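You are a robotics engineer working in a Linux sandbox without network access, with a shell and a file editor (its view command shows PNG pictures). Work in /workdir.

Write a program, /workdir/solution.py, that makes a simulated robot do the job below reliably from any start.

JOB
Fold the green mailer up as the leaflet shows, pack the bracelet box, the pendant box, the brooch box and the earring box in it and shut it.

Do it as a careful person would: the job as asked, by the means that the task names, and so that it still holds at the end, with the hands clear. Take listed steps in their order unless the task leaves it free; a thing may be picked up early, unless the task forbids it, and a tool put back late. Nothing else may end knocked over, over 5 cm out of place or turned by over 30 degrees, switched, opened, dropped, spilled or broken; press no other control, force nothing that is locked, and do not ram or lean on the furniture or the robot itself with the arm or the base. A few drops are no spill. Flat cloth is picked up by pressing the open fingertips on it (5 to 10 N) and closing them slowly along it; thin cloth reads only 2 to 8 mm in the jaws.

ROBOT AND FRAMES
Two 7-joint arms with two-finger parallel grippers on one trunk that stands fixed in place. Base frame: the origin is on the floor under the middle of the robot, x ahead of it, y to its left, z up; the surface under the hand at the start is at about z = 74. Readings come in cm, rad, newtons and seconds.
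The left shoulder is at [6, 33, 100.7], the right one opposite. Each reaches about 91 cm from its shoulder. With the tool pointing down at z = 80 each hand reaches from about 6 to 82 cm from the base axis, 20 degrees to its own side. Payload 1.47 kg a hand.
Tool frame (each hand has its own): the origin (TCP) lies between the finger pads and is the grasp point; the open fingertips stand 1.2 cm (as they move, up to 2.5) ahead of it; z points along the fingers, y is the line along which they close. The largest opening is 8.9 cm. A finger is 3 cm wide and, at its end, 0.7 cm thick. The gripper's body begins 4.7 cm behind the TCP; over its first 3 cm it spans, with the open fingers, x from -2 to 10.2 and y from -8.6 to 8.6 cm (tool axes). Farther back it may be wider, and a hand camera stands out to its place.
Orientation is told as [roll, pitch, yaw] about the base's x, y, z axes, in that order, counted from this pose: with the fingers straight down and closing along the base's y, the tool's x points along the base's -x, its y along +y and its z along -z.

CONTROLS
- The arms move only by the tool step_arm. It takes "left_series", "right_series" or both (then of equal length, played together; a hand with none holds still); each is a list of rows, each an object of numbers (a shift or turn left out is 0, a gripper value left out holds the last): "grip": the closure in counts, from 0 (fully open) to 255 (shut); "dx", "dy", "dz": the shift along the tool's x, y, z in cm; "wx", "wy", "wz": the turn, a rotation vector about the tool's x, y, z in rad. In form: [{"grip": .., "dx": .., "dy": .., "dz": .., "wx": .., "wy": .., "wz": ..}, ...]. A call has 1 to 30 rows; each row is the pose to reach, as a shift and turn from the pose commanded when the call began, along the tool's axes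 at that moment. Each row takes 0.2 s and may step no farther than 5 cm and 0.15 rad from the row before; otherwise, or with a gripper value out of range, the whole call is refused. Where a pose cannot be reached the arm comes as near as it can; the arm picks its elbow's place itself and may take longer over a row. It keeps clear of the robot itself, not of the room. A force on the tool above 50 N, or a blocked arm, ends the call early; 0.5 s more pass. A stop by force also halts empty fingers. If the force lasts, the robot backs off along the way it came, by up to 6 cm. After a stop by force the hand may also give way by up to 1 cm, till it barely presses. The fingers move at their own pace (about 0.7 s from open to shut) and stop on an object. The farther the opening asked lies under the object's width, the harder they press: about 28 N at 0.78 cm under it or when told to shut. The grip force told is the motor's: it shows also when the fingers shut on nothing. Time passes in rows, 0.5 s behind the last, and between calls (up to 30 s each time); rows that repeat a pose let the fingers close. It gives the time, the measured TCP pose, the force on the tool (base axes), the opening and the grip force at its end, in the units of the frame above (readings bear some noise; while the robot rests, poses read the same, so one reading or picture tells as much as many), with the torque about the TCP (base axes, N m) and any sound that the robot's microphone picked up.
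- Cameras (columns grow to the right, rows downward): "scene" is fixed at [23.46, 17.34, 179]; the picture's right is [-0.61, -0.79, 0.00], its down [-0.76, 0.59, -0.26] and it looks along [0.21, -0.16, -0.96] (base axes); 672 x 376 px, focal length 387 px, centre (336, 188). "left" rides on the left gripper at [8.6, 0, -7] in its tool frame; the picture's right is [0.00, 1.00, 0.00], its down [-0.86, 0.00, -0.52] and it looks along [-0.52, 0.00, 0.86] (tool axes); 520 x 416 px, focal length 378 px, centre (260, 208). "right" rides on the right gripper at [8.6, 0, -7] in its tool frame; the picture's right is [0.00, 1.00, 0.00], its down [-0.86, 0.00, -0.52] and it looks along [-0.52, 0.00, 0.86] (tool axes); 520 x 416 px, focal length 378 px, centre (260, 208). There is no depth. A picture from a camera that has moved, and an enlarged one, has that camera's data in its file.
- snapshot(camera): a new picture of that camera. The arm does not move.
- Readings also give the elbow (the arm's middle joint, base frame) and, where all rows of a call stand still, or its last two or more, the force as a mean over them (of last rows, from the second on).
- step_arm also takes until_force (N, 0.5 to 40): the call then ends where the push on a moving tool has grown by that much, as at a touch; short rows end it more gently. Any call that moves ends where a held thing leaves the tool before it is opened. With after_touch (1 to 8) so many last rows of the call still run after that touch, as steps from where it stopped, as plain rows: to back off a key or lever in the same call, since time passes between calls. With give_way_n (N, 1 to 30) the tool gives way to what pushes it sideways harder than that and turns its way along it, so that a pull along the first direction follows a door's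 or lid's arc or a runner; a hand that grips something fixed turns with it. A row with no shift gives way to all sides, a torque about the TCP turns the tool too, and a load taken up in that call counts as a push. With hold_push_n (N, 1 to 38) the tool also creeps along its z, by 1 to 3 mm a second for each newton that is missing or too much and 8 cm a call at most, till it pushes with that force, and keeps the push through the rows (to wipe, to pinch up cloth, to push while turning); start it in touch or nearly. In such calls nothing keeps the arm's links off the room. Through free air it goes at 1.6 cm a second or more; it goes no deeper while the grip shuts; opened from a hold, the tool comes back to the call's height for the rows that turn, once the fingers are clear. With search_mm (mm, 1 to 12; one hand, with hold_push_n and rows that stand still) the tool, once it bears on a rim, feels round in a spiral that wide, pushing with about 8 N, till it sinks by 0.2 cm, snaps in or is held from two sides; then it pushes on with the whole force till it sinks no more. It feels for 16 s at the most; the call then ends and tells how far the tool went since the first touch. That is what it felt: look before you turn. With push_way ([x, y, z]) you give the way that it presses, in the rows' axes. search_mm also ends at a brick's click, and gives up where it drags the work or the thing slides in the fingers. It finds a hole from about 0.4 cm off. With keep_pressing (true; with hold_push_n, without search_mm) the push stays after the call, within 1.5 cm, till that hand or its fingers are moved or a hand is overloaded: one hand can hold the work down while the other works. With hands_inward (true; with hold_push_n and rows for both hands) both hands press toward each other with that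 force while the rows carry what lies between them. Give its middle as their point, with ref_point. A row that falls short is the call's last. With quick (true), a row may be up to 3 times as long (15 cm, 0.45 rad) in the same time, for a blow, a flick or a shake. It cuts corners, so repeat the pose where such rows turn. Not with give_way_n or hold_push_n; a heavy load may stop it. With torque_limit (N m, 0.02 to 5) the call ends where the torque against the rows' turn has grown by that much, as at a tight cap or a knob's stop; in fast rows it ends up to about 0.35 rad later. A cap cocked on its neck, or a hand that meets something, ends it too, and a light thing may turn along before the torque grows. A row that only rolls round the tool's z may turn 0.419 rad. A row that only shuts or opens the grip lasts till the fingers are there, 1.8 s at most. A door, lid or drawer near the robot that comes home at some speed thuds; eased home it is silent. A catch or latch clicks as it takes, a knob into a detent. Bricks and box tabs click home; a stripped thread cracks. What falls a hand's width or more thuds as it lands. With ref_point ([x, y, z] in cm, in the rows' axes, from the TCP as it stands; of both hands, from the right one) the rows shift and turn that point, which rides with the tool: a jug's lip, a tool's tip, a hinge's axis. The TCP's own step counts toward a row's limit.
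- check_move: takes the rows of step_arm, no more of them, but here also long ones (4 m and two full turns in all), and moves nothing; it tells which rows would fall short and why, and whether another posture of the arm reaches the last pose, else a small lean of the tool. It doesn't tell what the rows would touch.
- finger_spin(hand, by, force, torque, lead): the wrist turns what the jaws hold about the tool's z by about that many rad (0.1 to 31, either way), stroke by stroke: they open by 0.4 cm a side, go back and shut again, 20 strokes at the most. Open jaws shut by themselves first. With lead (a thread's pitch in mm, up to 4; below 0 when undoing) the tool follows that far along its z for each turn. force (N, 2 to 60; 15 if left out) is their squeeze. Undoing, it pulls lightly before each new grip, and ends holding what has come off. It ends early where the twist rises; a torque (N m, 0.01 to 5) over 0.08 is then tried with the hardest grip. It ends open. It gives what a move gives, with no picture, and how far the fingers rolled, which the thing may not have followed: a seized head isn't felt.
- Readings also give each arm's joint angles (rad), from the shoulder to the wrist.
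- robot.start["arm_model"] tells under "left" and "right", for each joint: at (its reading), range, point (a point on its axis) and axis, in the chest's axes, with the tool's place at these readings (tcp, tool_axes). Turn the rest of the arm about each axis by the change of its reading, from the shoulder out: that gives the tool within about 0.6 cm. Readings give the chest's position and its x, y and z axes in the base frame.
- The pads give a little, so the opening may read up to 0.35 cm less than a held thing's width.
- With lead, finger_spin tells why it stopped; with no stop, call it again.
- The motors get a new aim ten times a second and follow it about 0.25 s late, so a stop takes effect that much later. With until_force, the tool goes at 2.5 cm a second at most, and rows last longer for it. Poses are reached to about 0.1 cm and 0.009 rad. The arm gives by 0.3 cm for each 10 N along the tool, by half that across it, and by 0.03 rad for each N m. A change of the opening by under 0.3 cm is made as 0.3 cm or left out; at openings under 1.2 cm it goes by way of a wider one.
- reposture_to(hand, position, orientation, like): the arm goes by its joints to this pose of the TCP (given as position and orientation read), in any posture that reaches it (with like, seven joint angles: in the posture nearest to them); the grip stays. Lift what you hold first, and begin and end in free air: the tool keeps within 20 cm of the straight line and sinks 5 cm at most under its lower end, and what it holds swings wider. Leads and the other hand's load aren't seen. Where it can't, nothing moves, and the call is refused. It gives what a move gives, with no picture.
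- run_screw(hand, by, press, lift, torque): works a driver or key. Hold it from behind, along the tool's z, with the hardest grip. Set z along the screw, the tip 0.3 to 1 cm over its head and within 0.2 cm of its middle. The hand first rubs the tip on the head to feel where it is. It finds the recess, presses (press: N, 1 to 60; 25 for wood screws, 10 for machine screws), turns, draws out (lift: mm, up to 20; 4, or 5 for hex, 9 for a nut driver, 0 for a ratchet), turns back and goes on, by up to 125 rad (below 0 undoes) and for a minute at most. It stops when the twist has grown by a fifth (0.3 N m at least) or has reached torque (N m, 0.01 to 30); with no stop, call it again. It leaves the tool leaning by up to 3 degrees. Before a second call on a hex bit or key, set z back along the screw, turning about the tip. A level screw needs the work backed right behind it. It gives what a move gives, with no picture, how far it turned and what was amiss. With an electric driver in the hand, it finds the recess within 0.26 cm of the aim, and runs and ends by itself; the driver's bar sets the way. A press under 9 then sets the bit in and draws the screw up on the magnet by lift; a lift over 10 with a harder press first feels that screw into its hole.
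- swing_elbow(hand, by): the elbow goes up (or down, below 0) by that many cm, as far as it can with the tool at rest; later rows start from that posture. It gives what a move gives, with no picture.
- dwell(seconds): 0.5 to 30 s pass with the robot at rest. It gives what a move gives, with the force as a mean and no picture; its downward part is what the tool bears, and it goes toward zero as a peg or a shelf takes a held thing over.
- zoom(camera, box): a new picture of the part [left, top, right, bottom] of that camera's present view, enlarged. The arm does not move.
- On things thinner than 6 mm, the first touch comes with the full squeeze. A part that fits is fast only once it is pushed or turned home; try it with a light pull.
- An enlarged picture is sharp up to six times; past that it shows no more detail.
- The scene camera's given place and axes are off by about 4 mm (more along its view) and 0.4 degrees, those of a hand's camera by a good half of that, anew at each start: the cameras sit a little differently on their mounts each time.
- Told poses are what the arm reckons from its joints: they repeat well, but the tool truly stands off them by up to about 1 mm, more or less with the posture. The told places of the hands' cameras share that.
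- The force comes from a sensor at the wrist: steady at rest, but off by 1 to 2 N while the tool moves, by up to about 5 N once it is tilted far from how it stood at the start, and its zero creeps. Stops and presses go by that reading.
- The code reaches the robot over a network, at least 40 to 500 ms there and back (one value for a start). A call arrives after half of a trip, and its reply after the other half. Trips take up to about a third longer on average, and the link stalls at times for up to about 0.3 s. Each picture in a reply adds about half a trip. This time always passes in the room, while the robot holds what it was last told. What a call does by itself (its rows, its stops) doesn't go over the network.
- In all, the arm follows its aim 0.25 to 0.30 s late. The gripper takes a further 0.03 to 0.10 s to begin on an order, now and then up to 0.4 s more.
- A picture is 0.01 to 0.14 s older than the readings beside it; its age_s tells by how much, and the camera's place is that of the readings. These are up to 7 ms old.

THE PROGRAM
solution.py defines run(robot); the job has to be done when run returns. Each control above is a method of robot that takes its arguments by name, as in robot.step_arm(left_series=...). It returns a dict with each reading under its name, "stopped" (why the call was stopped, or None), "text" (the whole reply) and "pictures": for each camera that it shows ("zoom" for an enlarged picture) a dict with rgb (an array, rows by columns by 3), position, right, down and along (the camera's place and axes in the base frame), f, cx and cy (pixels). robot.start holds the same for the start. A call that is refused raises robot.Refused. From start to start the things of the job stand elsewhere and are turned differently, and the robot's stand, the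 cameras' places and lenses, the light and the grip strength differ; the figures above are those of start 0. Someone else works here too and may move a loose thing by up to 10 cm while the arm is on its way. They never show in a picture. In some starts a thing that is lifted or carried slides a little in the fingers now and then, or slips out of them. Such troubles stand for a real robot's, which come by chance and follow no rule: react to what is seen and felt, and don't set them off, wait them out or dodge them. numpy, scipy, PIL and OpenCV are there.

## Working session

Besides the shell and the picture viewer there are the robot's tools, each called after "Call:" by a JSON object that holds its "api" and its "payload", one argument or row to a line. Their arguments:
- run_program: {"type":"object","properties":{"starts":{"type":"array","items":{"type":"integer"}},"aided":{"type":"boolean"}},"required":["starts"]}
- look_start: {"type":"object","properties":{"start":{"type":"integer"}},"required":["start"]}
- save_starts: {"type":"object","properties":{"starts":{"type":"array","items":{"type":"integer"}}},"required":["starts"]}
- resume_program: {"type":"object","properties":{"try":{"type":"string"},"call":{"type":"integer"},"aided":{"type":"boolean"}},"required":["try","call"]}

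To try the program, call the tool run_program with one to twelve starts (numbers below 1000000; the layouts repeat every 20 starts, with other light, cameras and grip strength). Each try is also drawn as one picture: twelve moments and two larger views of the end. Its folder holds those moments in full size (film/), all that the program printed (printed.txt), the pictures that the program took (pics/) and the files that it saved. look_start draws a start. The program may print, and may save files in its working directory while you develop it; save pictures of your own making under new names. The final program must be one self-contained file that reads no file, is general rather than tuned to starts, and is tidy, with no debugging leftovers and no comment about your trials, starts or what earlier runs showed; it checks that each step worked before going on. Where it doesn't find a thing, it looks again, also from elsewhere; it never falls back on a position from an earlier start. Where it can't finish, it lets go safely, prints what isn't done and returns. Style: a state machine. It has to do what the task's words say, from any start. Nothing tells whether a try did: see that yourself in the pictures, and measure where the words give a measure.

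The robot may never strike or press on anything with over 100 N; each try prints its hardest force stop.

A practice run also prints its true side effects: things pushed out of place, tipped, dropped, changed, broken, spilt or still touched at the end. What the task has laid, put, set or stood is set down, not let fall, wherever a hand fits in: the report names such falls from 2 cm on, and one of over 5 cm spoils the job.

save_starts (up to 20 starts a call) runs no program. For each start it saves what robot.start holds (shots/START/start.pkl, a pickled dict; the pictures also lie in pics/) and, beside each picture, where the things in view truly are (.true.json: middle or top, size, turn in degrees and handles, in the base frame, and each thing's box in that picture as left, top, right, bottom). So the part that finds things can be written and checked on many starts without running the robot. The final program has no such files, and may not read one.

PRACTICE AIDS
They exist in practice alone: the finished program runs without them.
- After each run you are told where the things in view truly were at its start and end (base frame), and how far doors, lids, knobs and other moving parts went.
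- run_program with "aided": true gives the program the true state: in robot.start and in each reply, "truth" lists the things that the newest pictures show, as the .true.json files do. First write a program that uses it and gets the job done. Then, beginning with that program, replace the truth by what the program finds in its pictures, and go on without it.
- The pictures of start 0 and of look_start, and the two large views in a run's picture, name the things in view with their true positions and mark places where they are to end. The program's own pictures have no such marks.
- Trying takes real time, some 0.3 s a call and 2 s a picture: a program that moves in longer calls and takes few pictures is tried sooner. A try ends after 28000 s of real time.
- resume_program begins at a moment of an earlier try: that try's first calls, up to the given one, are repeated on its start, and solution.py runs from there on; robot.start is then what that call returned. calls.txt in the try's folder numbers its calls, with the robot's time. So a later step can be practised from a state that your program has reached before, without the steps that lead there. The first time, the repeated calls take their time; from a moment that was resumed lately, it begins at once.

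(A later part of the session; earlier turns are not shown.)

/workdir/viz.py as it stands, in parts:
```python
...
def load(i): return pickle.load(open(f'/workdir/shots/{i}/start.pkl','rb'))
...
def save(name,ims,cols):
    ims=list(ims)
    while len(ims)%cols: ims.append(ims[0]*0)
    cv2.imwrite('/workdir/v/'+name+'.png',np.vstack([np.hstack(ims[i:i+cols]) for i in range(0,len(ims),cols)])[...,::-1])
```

```bash
cd /workdir; for s in 100 101 102 103 104 105 106 107 108 109; do echo == $s; cat runs/085_start$s/printed.txt; ls runs/085_start$s/pics | grep png | tr '\n' ' ' | tail -c 900; echo; wc -l runs/085_start$s/calls.txt; done; ls runs/085_start100/film
```

```text
== 100
Trying to pack the boxes: the mailer has moved.
right.png 345_scene.png 348_right.png 349_scene.png 357_left.png 358_right.png 359_scene.png 363_right.png 365_right.png 369_right.png 370_left.png 371_scene.png 380_left.png 381_right.png 382_scene.png 386_left.png 388_left.png 392_left.png 393_right.png 394_scene.png 401_left.png 402_right.png 403_scene.png 407_right.png 409_right.png 413_right.png 414_left.png 415_scene.png 422_left.png 423_right.png 424_scene.png 428_left.png 430_left.png 434_left.png 435_right.png 436_scene.png 443_left.png 444_right.png 445_scene.png 447_right.png 449_left.png 450_right.png 451_scene.png 454_right.png 455_scene.png 474_right.png 477_left.png 478_right.png 479_scene.png 482_right.png 483_scene.png 499_right.png 501_left.png 502_right.png 503_scene.png 506_left.png 507_scene.png 523_right.png 525_left.png 526_right.png 527_scene.png 530_left.png 531_scene.png 558_left.png 559_right.png 560_scene.png 
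522 runs/085_start100/calls.txt
== 101
Trying to pack the boxes: the pendant box is no longer under the hand.
right.png 349_scene.png 353_right.png 355_right.png 359_right.png 360_left.png 361_scene.png 370_left.png 371_right.png 372_scene.png 376_left.png 378_left.png 382_left.png 383_right.png 384_scene.png 391_left.png 392_right.png 393_scene.png 397_right.png 399_right.png 408_left.png 409_right.png 410_scene.png 414_right.png 416_right.png 420_right.png 421_left.png 422_scene.png 429_left.png 430_right.png 431_scene.png 435_left.png 437_left.png 441_left.png 442_right.png 443_scene.png 450_left.png 451_right.png 452_scene.png 454_right.png 456_left.png 457_right.png 458_scene.png 461_right.png 462_scene.png 481_right.png 484_left.png 485_right.png 486_scene.png 489_right.png 490_scene.png 506_right.png 508_left.png 509_right.png 510_scene.png 513_left.png 514_scene.png 530_right.png 532_left.png 533_right.png 534_scene.png 537_left.png 538_scene.png 565_left.png 566_right.png 567_scene.png 
529 runs/085_start101/calls.txt
== 102
right.png 264_scene.png 267_right.png 268_scene.png 296_left.png 297_right.png 298_scene.png 302_right.png 304_right.png 309_right.png 310_left.png 311_scene.png 320_left.png 321_right.png 322_scene.png 326_left.png 328_left.png 332_left.png 333_right.png 334_scene.png 341_left.png 342_right.png 343_scene.png 347_right.png 349_right.png 353_right.png 354_left.png 355_scene.png 362_left.png 363_right.png 364_scene.png 368_left.png 370_left.png 375_left.png 376_right.png 377_scene.png 384_left.png 385_right.png 386_scene.png 388_right.png 390_left.png 391_right.png 392_scene.png 395_right.png 396_scene.png 416_right.png 418_left.png 419_right.png 420_scene.png 423_right.png 424_scene.png 440_right.png 443_left.png 444_right.png 445_scene.png 448_left.png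 449_scene.png 465_right.png 468_left.png 469_right.png 470_scene.png 473_left.png 474_scene.png 501_left.png 502_right.png 503_scene.png 
461 runs/085_start102/calls.txt
== 103
right.png 310_scene.png 313_right.png 314_scene.png 341_left.png 342_right.png 343_scene.png 347_right.png 349_right.png 354_right.png 355_left.png 356_scene.png 365_left.png 366_right.png 367_scene.png 371_left.png 373_left.png 377_left.png 378_right.png 379_scene.png 386_left.png 387_right.png 388_scene.png 392_right.png 394_right.png 399_right.png 400_left.png 401_scene.png 408_left.png 409_right.png 410_scene.png 414_left.png 416_left.png 420_left.png 421_right.png 422_scene.png 429_left.png 430_right.png 431_scene.png 433_right.png 435_left.png 436_right.png 437_scene.png 440_right.png 441_scene.png 460_right.png 463_left.png 464_right.png 465_scene.png 468_right.png 469_scene.png 485_right.png 487_left.png 488_right.png 490_scene.png 493_left.png 494_scene.png 510_right.png 512_left.png 513_right.png 514_scene.png 517_left.png 518_scene.png 546_left.png 547_right.png 548_scene.png 
508 runs/085_start103/calls.txt
== 104
right.png 341_scene.png 345_right.png 347_right.png 356_left.png 357_right.png 358_scene.png 362_right.png 364_right.png 368_right.png 369_left.png 370_scene.png 379_left.png 380_right.png 381_scene.png 385_left.png 387_left.png 391_left.png 392_right.png 393_scene.png 400_left.png 401_right.png 402_scene.png 406_right.png 408_right.png 412_right.png 413_left.png 414_scene.png 421_left.png 422_right.png 423_scene.png 427_left.png 429_left.png 434_left.png 435_right.png 436_scene.png 443_left.png 444_right.png 445_scene.png 447_right.png 449_left.png 450_right.png 451_scene.png 454_right.png 455_scene.png 474_right.png 477_left.png 478_right.png 479_scene.png 482_right.png 483_scene.png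 499_right.png 501_left.png 502_right.png 503_scene.png 506_left.png 507_scene.png 523_right.png 525_left.png 526_right.png 527_scene.png 530_left.png 531_scene.png 558_left.png 559_right.png 560_scene.png 
523 runs/085_start104/calls.txt
== 105
right.png 306_scene.png 309_right.png 310_scene.png 337_left.png 338_right.png 339_scene.png 343_right.png 345_right.png 349_right.png 350_left.png 351_scene.png 360_left.png 361_right.png 362_scene.png 366_left.png 368_left.png 373_left.png 374_right.png 375_scene.png 388_left.png 389_right.png 390_scene.png 394_right.png 396_right.png 401_right.png 402_left.png 403_scene.png 410_left.png 411_right.png 412_scene.png 416_left.png 418_left.png 422_left.png 423_right.png 424_scene.png 431_left.png 432_right.png 433_scene.png 435_right.png 437_left.png 438_right.png 439_scene.png 442_right.png 443_scene.png 462_right.png 465_left.png 466_right.png 467_scene.png 470_right.png 471_scene.png 487_right.png 489_left.png 490_right.png 491_scene.png 494_left.png 495_scene.png 511_right.png 513_left.png 514_right.png 515_scene.png 518_left.png 519_scene.png 546_left.png 547_right.png 548_scene.png 
511 runs/085_start105/calls.txt
== 106
3_right.png 324_scene.png 328_right.png 330_right.png 334_right.png 335_left.png 336_scene.png 345_left.png 346_right.png 347_scene.png 351_left.png 353_left.png 362_left.png 363_right.png 364_scene.png 368_left.png 370_left.png 375_left.png 376_right.png 377_scene.png 384_left.png 385_right.png 386_scene.png 390_right.png 392_right.png 397_right.png 398_left.png 399_scene.png 406_left.png 407_right.png 408_scene.png 412_left.png 414_left.png 418_left.png 419_right.png 420_scene.png 427_left.png 428_right.png 429_scene.png 431_right.png 433_left.png 434_right.png 435_scene.png 438_right.png 439_scene.png 458_right.png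 461_left.png 462_right.png 463_scene.png 466_right.png 467_scene.png 483_right.png 485_left.png 486_right.png 487_scene.png 490_left.png 491_scene.png 507_right.png 509_left.png 510_right.png 511_scene.png 514_left.png 515_scene.png 542_left.png 543_right.png 544_scene.png 
507 runs/085_start106/calls.txt
== 107
right.png 330_scene.png 334_right.png 336_right.png 345_left.png 346_right.png 347_scene.png 351_right.png 353_right.png 357_right.png 358_left.png 359_scene.png 368_left.png 369_right.png 370_scene.png 374_left.png 376_left.png 380_left.png 381_right.png 382_scene.png 389_left.png 390_right.png 391_scene.png 395_right.png 397_right.png 402_right.png 403_left.png 404_scene.png 411_left.png 412_right.png 413_scene.png 417_left.png 419_left.png 423_left.png 424_right.png 425_scene.png 432_left.png 433_right.png 434_scene.png 436_right.png 438_left.png 439_right.png 440_scene.png 443_right.png 444_scene.png 463_right.png 466_left.png 467_right.png 468_scene.png 471_right.png 472_scene.png 488_right.png 490_left.png 491_right.png 492_scene.png 495_left.png 496_scene.png 512_right.png 514_left.png 515_right.png 516_scene.png 519_left.png 520_scene.png 547_left.png 548_right.png 549_scene.png 
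510 runs/085_start107/calls.txt
== 108
Trying to break in the long creases: the fingers read 0.00 cm on the front wall.
right.png 363_scene.png 367_right.png 369_right.png 373_right.png 374_left.png 375_scene.png 384_left.png 385_right.png 386_scene.png 390_left.png 392_left.png 397_left.png 398_right.png 399_scene.png 406_left.png 407_right.png 408_scene.png 412_right.png 414_right.png 423_left.png 424_right.png 425_scene.png 429_right.png 431_right.png 436_right.png 437_left.png 438_scene.png 445_left.png 446_right.png 447_scene.png 451_left.png 453_left.png 457_left.png 458_right.png 459_scene.png 466_left.png 467_right.png 468_scene.png 470_right.png 472_left.png 473_right.png 474_scene.png 477_right.png 478_scene.png 497_right.png 499_left.png 500_right.png 502_scene.png 505_right.png 506_scene.png 522_right.png 524_left.png 525_right.png 526_scene.png 529_left.png 530_scene.png 546_right.png 548_left.png 549_right.png 550_scene.png 553_left.png 554_scene.png 581_left.png 582_right.png 583_scene.png 
542 runs/085_start108/calls.txt
== 109
right.png 299_scene.png 303_right.png 305_right.png 314_left.png 316_right.png 317_scene.png 321_right.png 323_right.png 327_right.png 328_left.png 329_scene.png 338_left.png 339_right.png 340_scene.png 344_left.png 346_left.png 351_left.png 352_right.png 353_scene.png 360_left.png 361_right.png 362_scene.png 366_right.png 368_right.png 372_right.png 373_left.png 374_scene.png 381_left.png 382_right.png 383_scene.png 387_left.png 389_left.png 393_left.png 394_right.png 395_scene.png 402_left.png 403_right.png 404_scene.png 406_right.png 408_left.png 409_right.png 410_scene.png 413_right.png 414_scene.png 433_right.png 436_left.png 437_right.png 438_scene.png 441_right.png 442_scene.png 458_right.png 460_left.png 462_right.png 463_scene.png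 466_left.png 467_scene.png 483_right.png 485_left.png 486_right.png 487_scene.png 490_left.png 491_scene.png 518_left.png 519_right.png 520_scene.png 
477 runs/085_start109/calls.txt
00_0s.png
01_69s.png
02_136s.png
03_253s.png
04_405s.png
05_530s.png
06_658s.png
07_754s.png
08_848s.png
09_905s.png
10_1006s.png
11_1067s.png
```

```bash
cd /workdir && cat > mont.py <<'EOF'
import sys,glob,os,json
import numpy as np
from PIL import Image, ImageDraw
run=sys.argv[1]
dirs=sorted(glob.glob(f'runs/{run}_start*'))
def crop(path,c=(44,0,78),r=60):
    im=Image.open(path); j=json.load(open(path[:-3]+'json'))
    return im,j
tiles=[];ends=[]
for d in dirs:
    sc=sorted(glob.glob(d+'/pics/*_scene.png'))
    for idx,lst in ((-8,tiles),(-1,ends)):
        p=sc[idx]; im=Image.open(p).convert('RGB')
        t=im.crop((250,100,430,260)).resize((360,320),Image.LANCZOS)
        ImageDraw.Draw(t).text((4,4),d.split('_')[-1]+' '+os.path.basename(p),fill=(255,0,0))
        lst.append(t)
for name,lst in (('packed',tiles),('ends',ends)):
    W=5;H=(len(lst)+W-1)//W
    M=Image.new('RGB',(360*W,320*H))
    for i,t in enumerate(lst): M.paste(t,((i%W)*360,(i//W)*320))
    M.save(f'/tmp/{name}.png')
EOF
python3 mont.py 085
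```

```text
(no output)
```

View /tmp/packed.png

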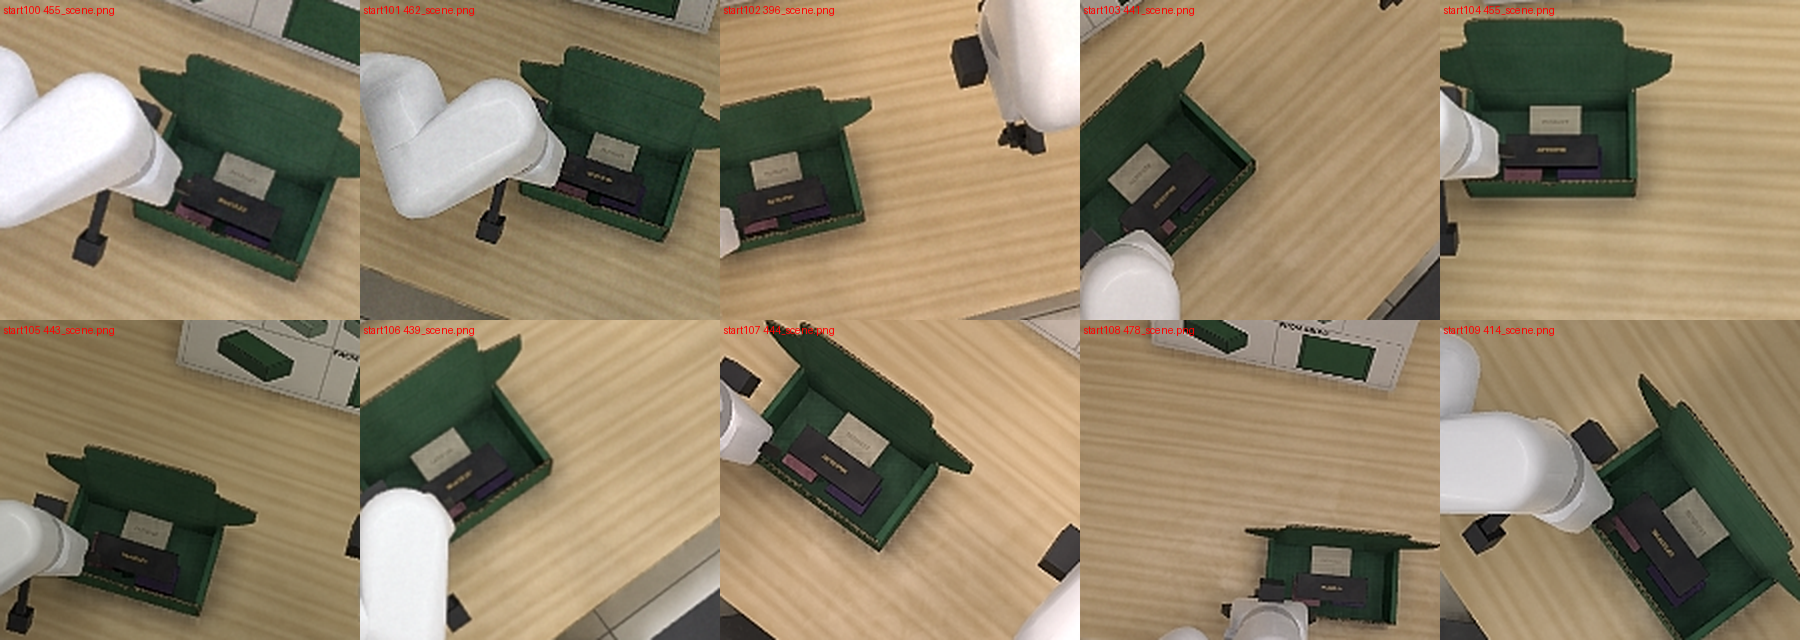

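View /tmp/ends.png

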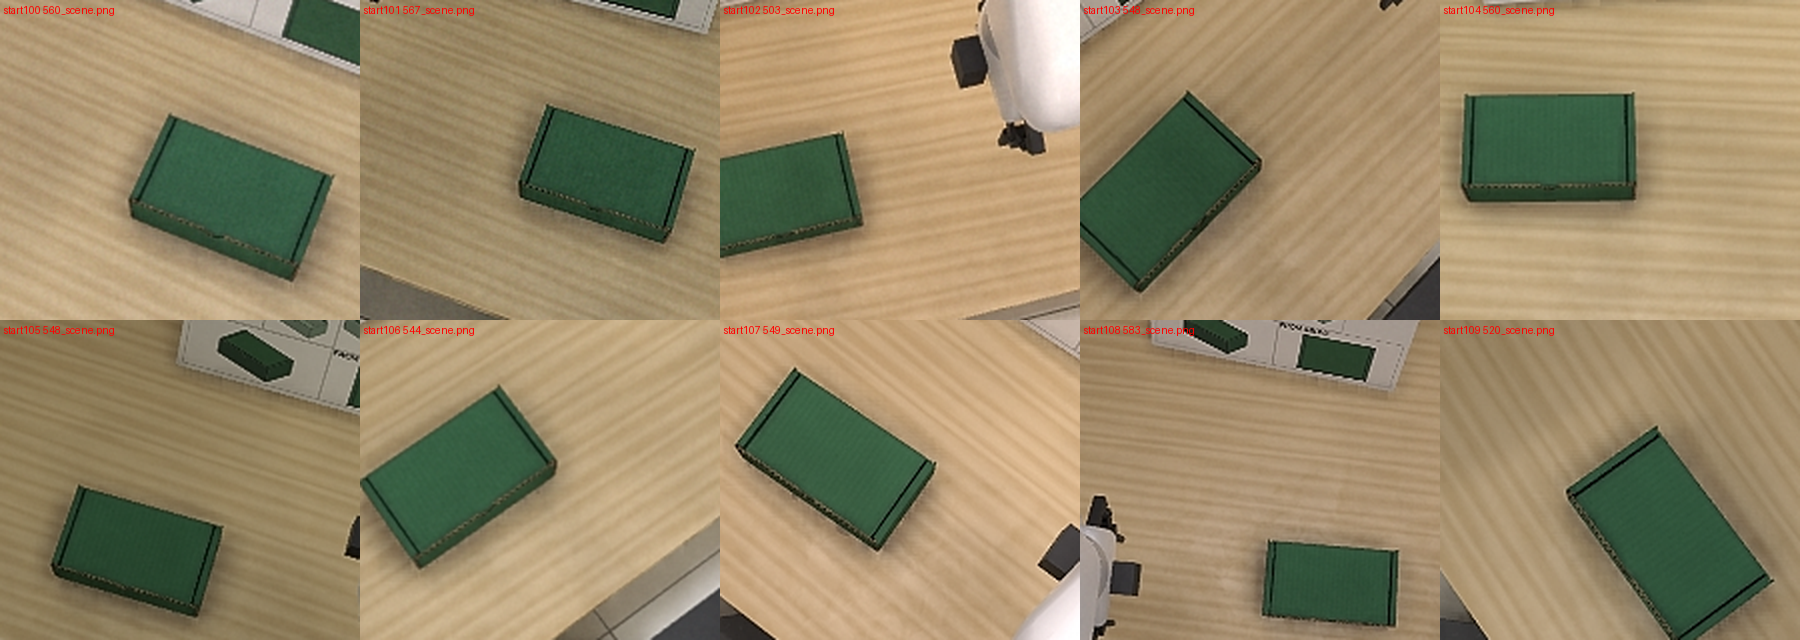

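Call:
{"api": "run_program", "payload": {
  "starts": [110,111,112,113,114,115,116,117,118,119]
}}

```text
start 110: the program ran to its end; ended at 1080 s after 519 calls; force stops 0; side effects: none; picture: runs/086_start110/film.png
truly, at the start (base frame, cm): green mailer middle [36.4, 3.4, 74.1], turned -126.0 degrees; bracelet box middle [25.5, 22.7, 74.8], turned 114.0 degrees; green mailer inside top [36.7, 3.2, 74.3], turned -126.0 degrees; pendant box middle [59.0, -33.5, 74.8], turned -117.0 degrees; brooch box middle [35.9, -29.6, 74.8], turned -42.0 degrees; earring box middle [45.6, 31.2, 74.8], turned 71.0 degrees; green mailer left inner wall middle [47.8, 19.0, 74.1], turned to 0.0 degrees (shut 90.0, open 0.0); green mailer left wall top middle [45.9, 16.4, 74.1], turned to 0.0 degrees (shut 90.0, open 0.0); green mailer left outer wall middle [44.0, 13.7, 74.1], turned to -0.0 degrees (shut 90.0, open 0.0); green mailer left front ear middle [36.7, 18.1, 74.1], turned to -0.0 degrees (shut 90.0, open 0.0); green mailer left back ear middle [50.3, 8.0, 74.1], turned to 0.0 degrees (shut 90.0, open 0.0); green mailer right lid wing middle [43.8, -15.5, 74.1], turned to 0.0 degrees (shut 90.0, open 0.0); green mailer right back ear middle [36.1, -11.3, 74.1], turned to 0.0 degrees (shut 90.0, open 0.0); green mailer left lid wing middle [56.6, 2.0, 74.1], turned to 0.0 degrees (shut 90.0, open 0.0); green mailer front wall middle [29.5, 8.5, 74.1], turned to 0.0 degrees (shut 90.0, open 0.0); green mailer back wall middle [43.4, -1.7, 74.1], turned to -0.0 degrees (shut 90.0, open 0.0)
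truly, at the end (base frame, cm): green mailer left wall top middle [44.6, 10.0, 80.1], turned to 85.1 degrees (shut 90.0, open 0.0); green mailer right wall top middle [44.9, -9.0, 80.1], turned to 87.3 degrees (shut 90.0, open 0.0); green mailer left outer wall middle [44.6, 10.4, 77.1], turned to 89.5 degrees (shut 90.0, open 0.0); green mailer left lid wing middle [44.7, 9.3, 77.7], turned to 89.0 degrees (shut 90.0, open 0.0); green mailer left inner wall middle [44.6, 9.7, 77.2], turned to 94.2 degrees (shut 90.0, open 0.0); green mailer right outer wall middle [44.9, -9.3, 77.1], turned to 89.5 degrees (shut 90.0, open 0.0); green mailer right lid wing middle [44.9, -8.2, 77.6], turned to 89.0 degrees (shut 90.0, open 0.0); green mailer right inner wall middle [44.9, -8.6, 77.2], turned to 91.9 degrees (shut 90.0, open 0.0); gold box neck middle [48.0, -50.0, 75.7], turned -84.0 degrees; ring box lid middle [31.5, -49.5, 74.8], turned -97.0 degrees; green mailer lid middle [44.8, 0.5, 79.8], turned to 91.2 degrees (shut 90.0, open 0.0); green mailer front wall middle [39.0, 0.4, 77.1], turned to 89.2 degrees (shut 90.0, open 0.0); green mailer tuck flap middle [39.3, 0.4, 77.0], turned to 88.4 degrees (shut 90.0, open 0.0); green mailer back wall middle [50.3, 0.6, 77.1], turned to 91.2 degrees (shut 90.0, open 0.0)
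truly, parts that move: green mailer left inner wall turns from 90 (shut) to 0 (open) degrees: 0 at the start, 0 to 108.9 on the way, 94.2 at the end; green mailer left wall top turns from 90 (shut) to 0 (open) degrees: 0 at the start, -0.4 to 98.1 on the way, 85.1 at the end; green mailer left outer wall turns from 90 (shut) to 0 (open) degrees: -0 at the start, -0 to 90.5 on the way, 89.5 at the end; green mailer left front ear turns from 90 (shut) to 0 (open) degrees: -0 at the start, -29 to 153 on the way, 89.5 at the end; green mailer left back ear turns from 90 (shut) to 0 (open) degrees: 0 at the start, -37 to 143 on the way, 89.5 at the end; green mailer right lid wing turns from 90 (shut) to 0 (open) degrees: 0 at the start, 0 to 169.1 on the way, 89 at the end; green mailer right back ear turns from 90 (shut) to 0 (open) degrees: 0 at the start, -37 to 143.3 on the way, 89.5 at the end; green mailer left lid wing turns from 90 (shut) to 0 (open) degrees: 0 at the start, 0 to 167.7 on the way, 89 at the end
Trying to fold the tuck flap and the wings: the fingers read 0.00 cm on the tuck flap.

start 111: the program ran to its end; ended at 1107 s after 533 calls; force stops 0; side effects: none; picture: runs/086_start111/film.png
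truly, at the start (base frame, cm): green mailer middle [42.0, 9.4, 74.1], turned -88.0 degrees; bracelet box middle [62.5, 31.7, 74.8], turned 14.0 degrees; green mailer inside top [42.4, 9.5, 74.3], turned -88.0 degrees; pendant box middle [60.6, -9.3, 74.8], turned -130.0 degrees; brooch box middle [44.5, -19.7, 74.8], turned 22.0 degrees; earring box middle [48.0, 37.4, 74.8], turned 158.0 degrees; green mailer right inner wall middle [42.7, -9.9, 74.1], turned to 0.0 degrees (shut 90.0, open 0.0); green mailer right wall top middle [42.6, -6.6, 74.1], turned to 0.0 degrees (shut 90.0, open 0.0); green mailer right outer wall middle [42.5, -3.4, 74.1], turned to -0.0 degrees (shut 90.0, open 0.0); green mailer right back ear middle [50.9, -2.3, 74.1], turned to 0.0 degrees (shut 90.0, open 0.0); green mailer right front ear middle [34.0, -2.8, 74.1], turned to -0.0 degrees (shut 90.0, open 0.0); green mailer left wall top middle [41.5, 25.5, 74.1], turned to 0.0 degrees (shut 90.0, open 0.0); green mailer left outer wall middle [41.6, 22.2, 74.1], turned to -0.0 degrees (shut 90.0, open 0.0); green mailer left inner wall middle [41.4, 28.7, 74.1], turned to 0.0 degrees (shut 90.0, open 0.0); green mailer left front ear middle [33.2, 21.1, 74.1], turned to -0.0 degrees (shut 90.0, open 0.0); green mailer left back ear middle [50.1, 21.7, 74.1], turned to 0.0 degrees (shut 90.0, open 0.0)
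truly, at the end (base frame, cm): green mailer left wall top middle [43.8, 9.7, 80.1], turned to 87.5 degrees (shut 90.0, open 0.0); ring box lid middle [36.5, -39.5, 74.8], turned -97.0 degrees; green mailer right wall top middle [44.1, -9.3, 80.1], turned to 88.7 degrees (shut 90.0, open 0.0); gold box neck middle [53.0, -40.0, 75.7], turned -84.0 degrees; green mailer left outer wall middle [43.8, 10.1, 77.1], turned to 89.5 degrees (shut 90.0, open 0.0); green mailer right outer wall middle [44.1, -9.6, 77.1], turned to 89.5 degrees (shut 90.0, open 0.0); green mailer left lid wing middle [43.9, 9.0, 77.7], turned to 89.0 degrees (shut 90.0, open 0.0); green mailer left inner wall middle [43.9, 9.4, 77.2], turned to 91.8 degrees (shut 90.0, open 0.0); green mailer right lid wing middle [44.1, -8.5, 77.6], turned to 89.0 degrees (shut 90.0, open 0.0); green mailer right inner wall middle [44.1, -8.9, 77.2], turned to 90.6 degrees (shut 90.0, open 0.0); green mailer lid middle [44.0, 0.2, 79.8], turned to 91.1 degrees (shut 90.0, open 0.0); green mailer front wall middle [38.3, 0.1, 77.1], turned to 89.1 degrees (shut 90.0, open 0.0); green mailer tuck flap middle [38.6, 0.1, 77.0], turned to 88.4 degrees (shut 90.0, open 0.0); green mailer back wall middle [49.6, 0.3, 77.1], turned to 91.3 degrees (shut 90.0, open 0.0)
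truly, parts that move: green mailer right inner wall turns from 90 (shut) to 0 (open) degrees: 0 at the start, 0 to 108.3 on the way, 90.6 at the end; green mailer right wall top turns from 90 (shut) to 0 (open) degrees: 0 at the start, -0.4 to 99 on the way, 88.7 at the end; green mailer right outer wall turns from 90 (shut) to 0 (open) degrees: -0 at the start, -0 to 90.5 on the way, 89.5 at the end; green mailer right back ear turns from 90 (shut) to 0 (open) degrees: 0 at the start, -34.9 to 143.2 on the way, 89.5 at the end; green mailer right front ear turns from 90 (shut) to 0 (open) degrees: -0 at the start, -27.9 to 152.4 on the way, 89.5 at the end; green mailer left wall top turns from 90 (shut) to 0 (open) degrees: 0 at the start, 0 to 98.7 on the way, 87.5 at the end; green mailer left outer wall turns from 90 (shut) to 0 (open) degrees: -0 at the start, -0 to 90.5 on the way, 89.5 at the end; green mailer left inner wall turns from 90 (shut) to 0 (open) degrees: 0 at the start, 0 to 109.2 on the way, 91.8 at the end

start 112: the program ran to its end; ended at 1173 s after 568 calls; force stops 0; side effects: none; picture: runs/086_start112/film.png
truly, at the start (base frame, cm): green mailer middle [45.5, -8.3, 74.1], turned -97.0 degrees; bracelet box middle [58.7, 23.1, 74.8], turned 36.0 degrees; green mailer inside top [45.9, -8.4, 74.3], turned -97.0 degrees; pendant box middle [70.6, -25.2, 74.8], turned 175.0 degrees; brooch box middle [54.5, -39.7, 74.8], turned 24.0 degrees; earring box middle [43.0, 24.3, 74.8], turned 81.0 degrees; green mailer left inner wall middle [47.7, 10.9, 74.1], turned to 0.0 degrees (shut 90.0, open 0.0); green mailer left wall top middle [47.4, 7.6, 74.1], turned to 0.0 degrees (shut 90.0, open 0.0); green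 mailer left outer wall middle [47.0, 4.4, 74.1], turned to -0.0 degrees (shut 90.0, open 0.0); green mailer left front ear middle [38.5, 4.6, 74.1], turned to -0.0 degrees (shut 90.0, open 0.0); green mailer right outer wall middle [43.9, -21.0, 74.1], turned to -0.0 degrees (shut 90.0, open 0.0); green mailer right wall top middle [43.6, -24.3, 74.1], turned to 0.0 degrees (shut 90.0, open 0.0); green mailer right front ear middle [35.6, -19.2, 74.1], turned to -0.0 degrees (shut 90.0, open 0.0); green mailer right inner wall middle [43.2, -27.5, 74.1], turned to 0.0 degrees (shut 90.0, open 0.0); green mailer left back ear middle [55.3, 2.6, 74.1], turned to 0.0 degrees (shut 90.0, open 0.0); green mailer right back ear middle [52.4, -21.2, 74.1], turned to 0.0 degrees (shut 90.0, open 0.0)
truly, at the end (base frame, cm): green mailer right wall top middle [44.7, -9.6, 80.1], turned to 89.3 degrees (shut 90.0, open 0.0); green mailer left wall top middle [44.3, 9.4, 80.1], turned to 89.2 degrees (shut 90.0, open 0.0); green mailer right outer wall middle [44.7, -9.9, 77.1], turned to 89.5 degrees (shut 90.0, open 0.0); green mailer left outer wall middle [44.3, 9.8, 77.1], turned to 89.5 degrees (shut 90.0, open 0.0); green mailer right lid wing middle [44.7, -8.8, 77.6], turned to 89.0 degrees (shut 90.0, open 0.0); green mailer left lid wing middle [44.3, 8.7, 77.7], turned to 89.0 degrees (shut 90.0, open 0.0); green mailer right inner wall middle [44.6, -9.2, 77.2], turned to 90.0 degrees (shut 90.0, open 0.0); green mailer left inner wall middle [44.3, 9.1, 77.2], turned to 90.1 degrees (shut 90.0, open 0.0); green mailer lid middle [44.5, -0.1, 79.8], turned to 91.1 degrees (shut 90.0, open 0.0); gold box neck middle [58.0, -50.0, 75.7], turned -84.0 degrees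; green mailer front wall middle [38.8, -0.2, 77.1], turned to 89.2 degrees (shut 90.0, open 0.0); green mailer tuck flap middle [39.1, -0.2, 77.0], turned to 88.4 degrees (shut 90.0, open 0.0); green mailer back wall middle [50.0, 0.0, 77.1], turned to 91.3 degrees (shut 90.0, open 0.0)
truly, parts that move: green mailer left inner wall turns from 90 (shut) to 0 (open) degrees: 0 at the start, 0 to 102.3 on the way, 90.1 at the end; green mailer left wall top turns from 90 (shut) to 0 (open) degrees: 0 at the start, 0 to 99 on the way, 89.2 at the end; green mailer left outer wall turns from 90 (shut) to 0 (open) degrees: -0 at the start, -0 to 90.5 on the way, 89.5 at the end; green mailer left front ear turns from 90 (shut) to 0 (open) degrees: -0 at the start, -33 to 149.9 on the way, 89.5 at the end; green mailer right outer wall turns from 90 (shut) to 0 (open) degrees: -0 at the start, -0 to 90.5 on the way, 89.5 at the end; green mailer right wall top turns from 90 (shut) to 0 (open) degrees: 0 at the start, -0.5 to 99.1 on the way, 89.3 at the end; green mailer right front ear turns from 90 (shut) to 0 (open) degrees: -0 at the start, -33 to 149.5 on the way, 89.5 at the end; green mailer right inner wall turns from 90 (shut) to 0 (open) degrees: 0 at the start, 0 to 108.9 on the way, 90 at the end
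Trying to clear the room for folding: the bracelet box is no longer under the hand.
Trying to roll the left wall down: the fingers read 1.48 cm on the side wall.

start 113: the program ran to its end; ended at 1205 s after 515 calls; force stops 0; side effects: none; picture: runs/086_start113/film.png
truly, at the start (base frame, cm): green mailer middle [43.3, -3.0, 74.1], turned -85.0 degrees; bracelet box middle [55.6, 29.5, 74.8], turned 41.0 degrees; green mailer inside top [43.7, -3.0, 74.3], turned -85.0 degrees; pendant box middle [77.2, -25.9, 74.8], turned 49.0 degrees; brooch box middle [50.8, -37.5, 74.8], turned -171.0 degrees; earring box middle [34.5, 28.8, 74.8], turned -2.0 degrees; green mailer right wall top middle [44.8, -19.0, 74.1], turned to 0.0 degrees (shut 90.0, open 0.0); green mailer right outer wall middle [44.5, -15.7, 74.1], turned to -0.0 degrees (shut 90.0, open 0.0); green mailer right inner wall middle [45.1, -22.2, 74.1], turned to 0.0 degrees (shut 90.0, open 0.0); green mailer right front ear middle [36.0, -15.7, 74.1], turned to -0.0 degrees (shut 90.0, open 0.0); green mailer right back ear middle [52.9, -14.1, 74.1], turned to 0.0 degrees (shut 90.0, open 0.0); green mailer left outer wall middle [42.1, 9.7, 74.1], turned to -0.0 degrees (shut 90.0, open 0.0); green mailer left front ear middle [33.8, 8.1, 74.1], turned to -0.0 degrees (shut 90.0, open 0.0); green mailer left wall top middle [41.8, 13.0, 74.1], turned to 0.0 degrees (shut 90.0, open 0.0); green mailer left inner wall middle [41.5, 16.2, 74.1], turned to 0.0 degrees (shut 90.0, open 0.0); green mailer front wall middle [34.8, -3.8, 74.1], turned to 0.0 degrees (shut 90.0, open 0.0)
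truly, at the end (base frame, cm): green mailer left wall top middle [44.9, 9.7, 80.1], turned to 87.3 degrees (shut 90.0, open 0.0); green mailer right wall top middle [44.9, -9.3, 80.1], turned to 88.0 degrees (shut 90.0, open 0.0); green mailer left outer wall middle [44.9, 10.0, 77.1], turned to 89.5 degrees (shut 90.0, open 0.0); green mailer right outer wall middle [44.9, -9.7, 77.1], turned to 89.5 degrees (shut 90.0, open 0.0); green mailer left lid wing middle [44.9, 8.9, 77.7], turned to 89.0 degrees (shut 90.0, open 0.0); green mailer left inner wall middle [44.9, 9.3, 77.2], turned to 92.0 degrees (shut 90.0, open 0.0); green mailer right lid wing middle [44.9, -8.5, 77.6], turned to 89.0 degrees (shut 90.0, open 0.0); green mailer right inner wall middle [44.9, -8.9, 77.2], turned to 91.3 degrees (shut 90.0, open 0.0); ring box lid middle [41.5, -49.5, 74.8], turned -97.0 degrees; green mailer lid middle [44.9, 0.2, 79.8], turned to 91.2 degrees (shut 90.0, open 0.0); gold box neck middle [58.0, -50.0, 75.7], turned -84.0 degrees; green mailer front wall middle [39.2, 0.2, 77.1], turned to 89.2 degrees (shut 90.0, open 0.0); green mailer tuck flap middle [39.5, 0.2, 77.0], turned to 88.4 degrees (shut 90.0, open 0.0); green mailer back wall middle [50.5, 0.2, 77.1], turned to 91.2 degrees (shut 90.0, open 0.0)
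truly, parts that move: green mailer right wall top turns from 90 (shut) to 0 (open) degrees: 0 at the start, -0.5 to 98.9 on the way, 88 at the end; green mailer right outer wall turns from 90 (shut) to 0 (open) degrees: -0 at the start, -0 to 90.4 on the way, 89.5 at the end; green mailer right inner wall turns from 90 (shut) to 0 (open) degrees: 0 at the start, 0 to 107.4 on the way, 91.3 at the end; green mailer right front ear turns from 90 (shut) to 0 (open) degrees: -0 at the start, -28.4 to 150.8 on the way, 89.5 at the end; green mailer right back ear turns from 90 (shut) to 0 (open) degrees: 0 at the start, -34.8 to 146.2 on the way, 89.5 at the end; green mailer left outer wall turns from 90 (shut) to 0 (open) degrees: -0 at the start, -0 to 90.5 on the way, 89.5 at the end; green mailer left front ear turns from 90 (shut) to 0 (open) degrees: -0 at the start, -28.4 to 149.6 on the way, 89.5 at the end; green mailer left wall top turns from 90 (shut) to 0 (open) degrees: 0 at the start, 0 to 98.4 on the way, 87.3 at the end
Trying to pack the boxes: the pendant box is not properly in the fingers.

start 114: the program ran to its end; ended at 1188 s after 528 calls; force stops 0; side effects: none; picture: runs/086_start114/film.png
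truly, at the start (base frame, cm): green mailer middle [34.7, -9.2, 74.1], turned -79.0 degrees; bracelet box middle [49.2, 16.5, 74.8], turned -173.0 degrees; green mailer inside top [35.1, -9.1, 74.3], turned -79.0 degrees; pendant box middle [54.5, -32.0, 74.8], turned 49.0 degrees; brooch box middle [68.7, -26.6, 74.8], turned -177.0 degrees; earring box middle [45.1, 28.0, 74.8], turned -87.0 degrees; green mailer right inner wall middle [38.3, -28.1, 74.1], turned to 0.0 degrees (shut 90.0, open 0.0); green mailer right wall top middle [37.7, -25.0, 74.1], turned to 0.0 degrees (shut 90.0, open 0.0); green mailer right outer wall middle [37.1, -21.7, 74.1], turned to -0.0 degrees (shut 90.0, open 0.0); mailer leaflet middle [77.3, 5.1, 87.3], turned -84.0 degrees; green mailer right back ear middle [45.2, -19.4, 74.1], turned to 0.0 degrees (shut 90.0, open 0.0); green mailer left lid wing middle [49.5, 4.7, 74.1], turned to 0.0 degrees (shut 90.0, open 0.0); green mailer right front ear middle [28.6, -22.5, 74.1], turned to -0.0 degrees (shut 90.0, open 0.0); green mailer right lid wing middle [53.5, -16.7, 74.1], turned to 0.0 degrees (shut 90.0, open 0.0); green mailer left back ear middle [40.8, 4.2, 74.1], turned to 0.0 degrees (shut 90.0, open 0.0); ring box lid middle [36.5, -54.5, 74.8], turned -97.0 degrees
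truly, at the end (base frame, cm): green mailer right wall top middle [44.2, -9.6, 80.1], turned to 87.1 degrees (shut 90.0, open 0.0); green mailer left wall top middle [44.1, 9.5, 80.1], turned to 86.0 degrees (shut 90.0, open 0.0); green mailer right outer wall middle [44.2, -9.9, 77.1], turned to 89.5 degrees (shut 90.0, open 0.0); green mailer left outer wall middle [44.1, 9.8, 77.1], turned to 89.5 degrees (shut 90.0, open 0.0); green mailer right lid wing middle [44.2, -8.8, 77.6], turned to 89.0 degrees (shut 90.0, open 0.0); green mailer left lid wing middle [44.1, 8.7, 77.7], turned to 89.0 degrees (shut 90.0, open 0.0); green mailer right inner wall middle [44.2, -9.2, 77.2], turned to 92.2 degrees (shut 90.0, open 0.0); green mailer left inner wall middle [44.1, 9.1, 77.2], turned to 93.3 degrees (shut 90.0, open 0.0); green mailer lid middle [44.2, 0.0, 79.8], turned to 91.2 degrees (shut 90.0, open 0.0); ring box lid middle [36.5, -54.5, 74.8], turned -97.0 degrees; green mailer front wall middle [38.5, -0.1, 77.1], turned to 89.2 degrees (shut 90.0, open 0.0); green mailer tuck flap middle [38.8, -0.1, 77.0], turned to 88.4 degrees (shut 90.0, open 0.0); gold box neck middle [53.0, -55.0, 75.7], turned -84.0 degrees; green mailer back wall middle [49.7, 0.0, 77.1], turned to 91.2 degrees (shut 90.0, open 0.0)
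truly, parts that move: green mailer right inner wall turns from 90 (shut) to 0 (open) degrees: 0 at the start, 0 to 109.1 on the way, 92.2 at the end; green mailer right wall top turns from 90 (shut) to 0 (open) degrees: 0 at the start, -0.4 to 98.5 on the way, 87.1 at the end; green mailer right outer wall turns from 90 (shut) to 0 (open) degrees: -0 at the start, -0 to 90.4 on the way, 89.5 at the end; green mailer right back ear turns from 90 (shut) to 0 (open) degrees: 0 at the start, -40.1 to 144.1 on the way, 89.5 at the end; green mailer left lid wing turns from 90 (shut) to 0 (open) degrees: 0 at the start, 0 to 169.5 on the way, 89 at the end; green mailer right front ear turns from 90 (shut) to 0 (open) degrees: -0 at the start, -29.6 to 151.2 on the way, 89.5 at the end; green mailer right lid wing turns from 90 (shut) to 0 (open) degrees: 0 at the start, 0 to 170 on the way, 89 at the end; green mailer left back ear turns from 90 (shut) to 0 (open) degrees: 0 at the start, -40.1 to 146.4 on the way, 89.5 at the end

start 115: the program ran to its end; ended at 1102 s after 536 calls; force stops 0; side effects: none; picture: runs/086_start115/film.png
truly, at the start (base frame, cm): green mailer middle [56.6, 4.3, 74.1], turned -116.0 degrees; bracelet box middle [60.9, 36.9, 74.8], turned -160.0 degrees; green mailer inside top [56.9, 4.1, 74.3], turned -116.0 degrees; pendant box middle [51.9, -30.2, 74.8], turned 123.0 degrees; brooch box middle [74.5, -27.3, 74.8], turned 83.0 degrees; earring box middle [46.6, 27.1, 74.8], turned 114.0 degrees; green mailer right lid wing middle [67.1, -13.0, 74.1], turned to 0.0 degrees (shut 90.0, open 0.0); green mailer right back ear middle [58.8, -10.2, 74.1], turned to 0.0 degrees (shut 90.0, open 0.0);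 green mailer right inner wall middle [48.0, -13.0, 74.1], turned to 0.0 degrees (shut 90.0, open 0.0); green mailer right wall top middle [49.4, -10.1, 74.1], turned to 0.0 degrees (shut 90.0, open 0.0); green mailer right outer wall middle [50.9, -7.2, 74.1], turned to -0.0 degrees (shut 90.0, open 0.0); green mailer lid middle [71.8, -3.2, 74.1], turned to -0.0 degrees (shut 90.0, open 0.0); green mailer back wall middle [64.3, 0.5, 74.1], turned to -0.0 degrees (shut 90.0, open 0.0); green mailer tuck flap middle [79.1, -6.8, 74.1], turned to -0.0 degrees (shut 90.0, open 0.0); green mailer right front ear middle [43.7, -2.7, 74.1], turned to -0.0 degrees (shut 90.0, open 0.0); green mailer left front ear middle [54.3, 18.8, 74.1], turned to -0.0 degrees (shut 90.0, open 0.0)
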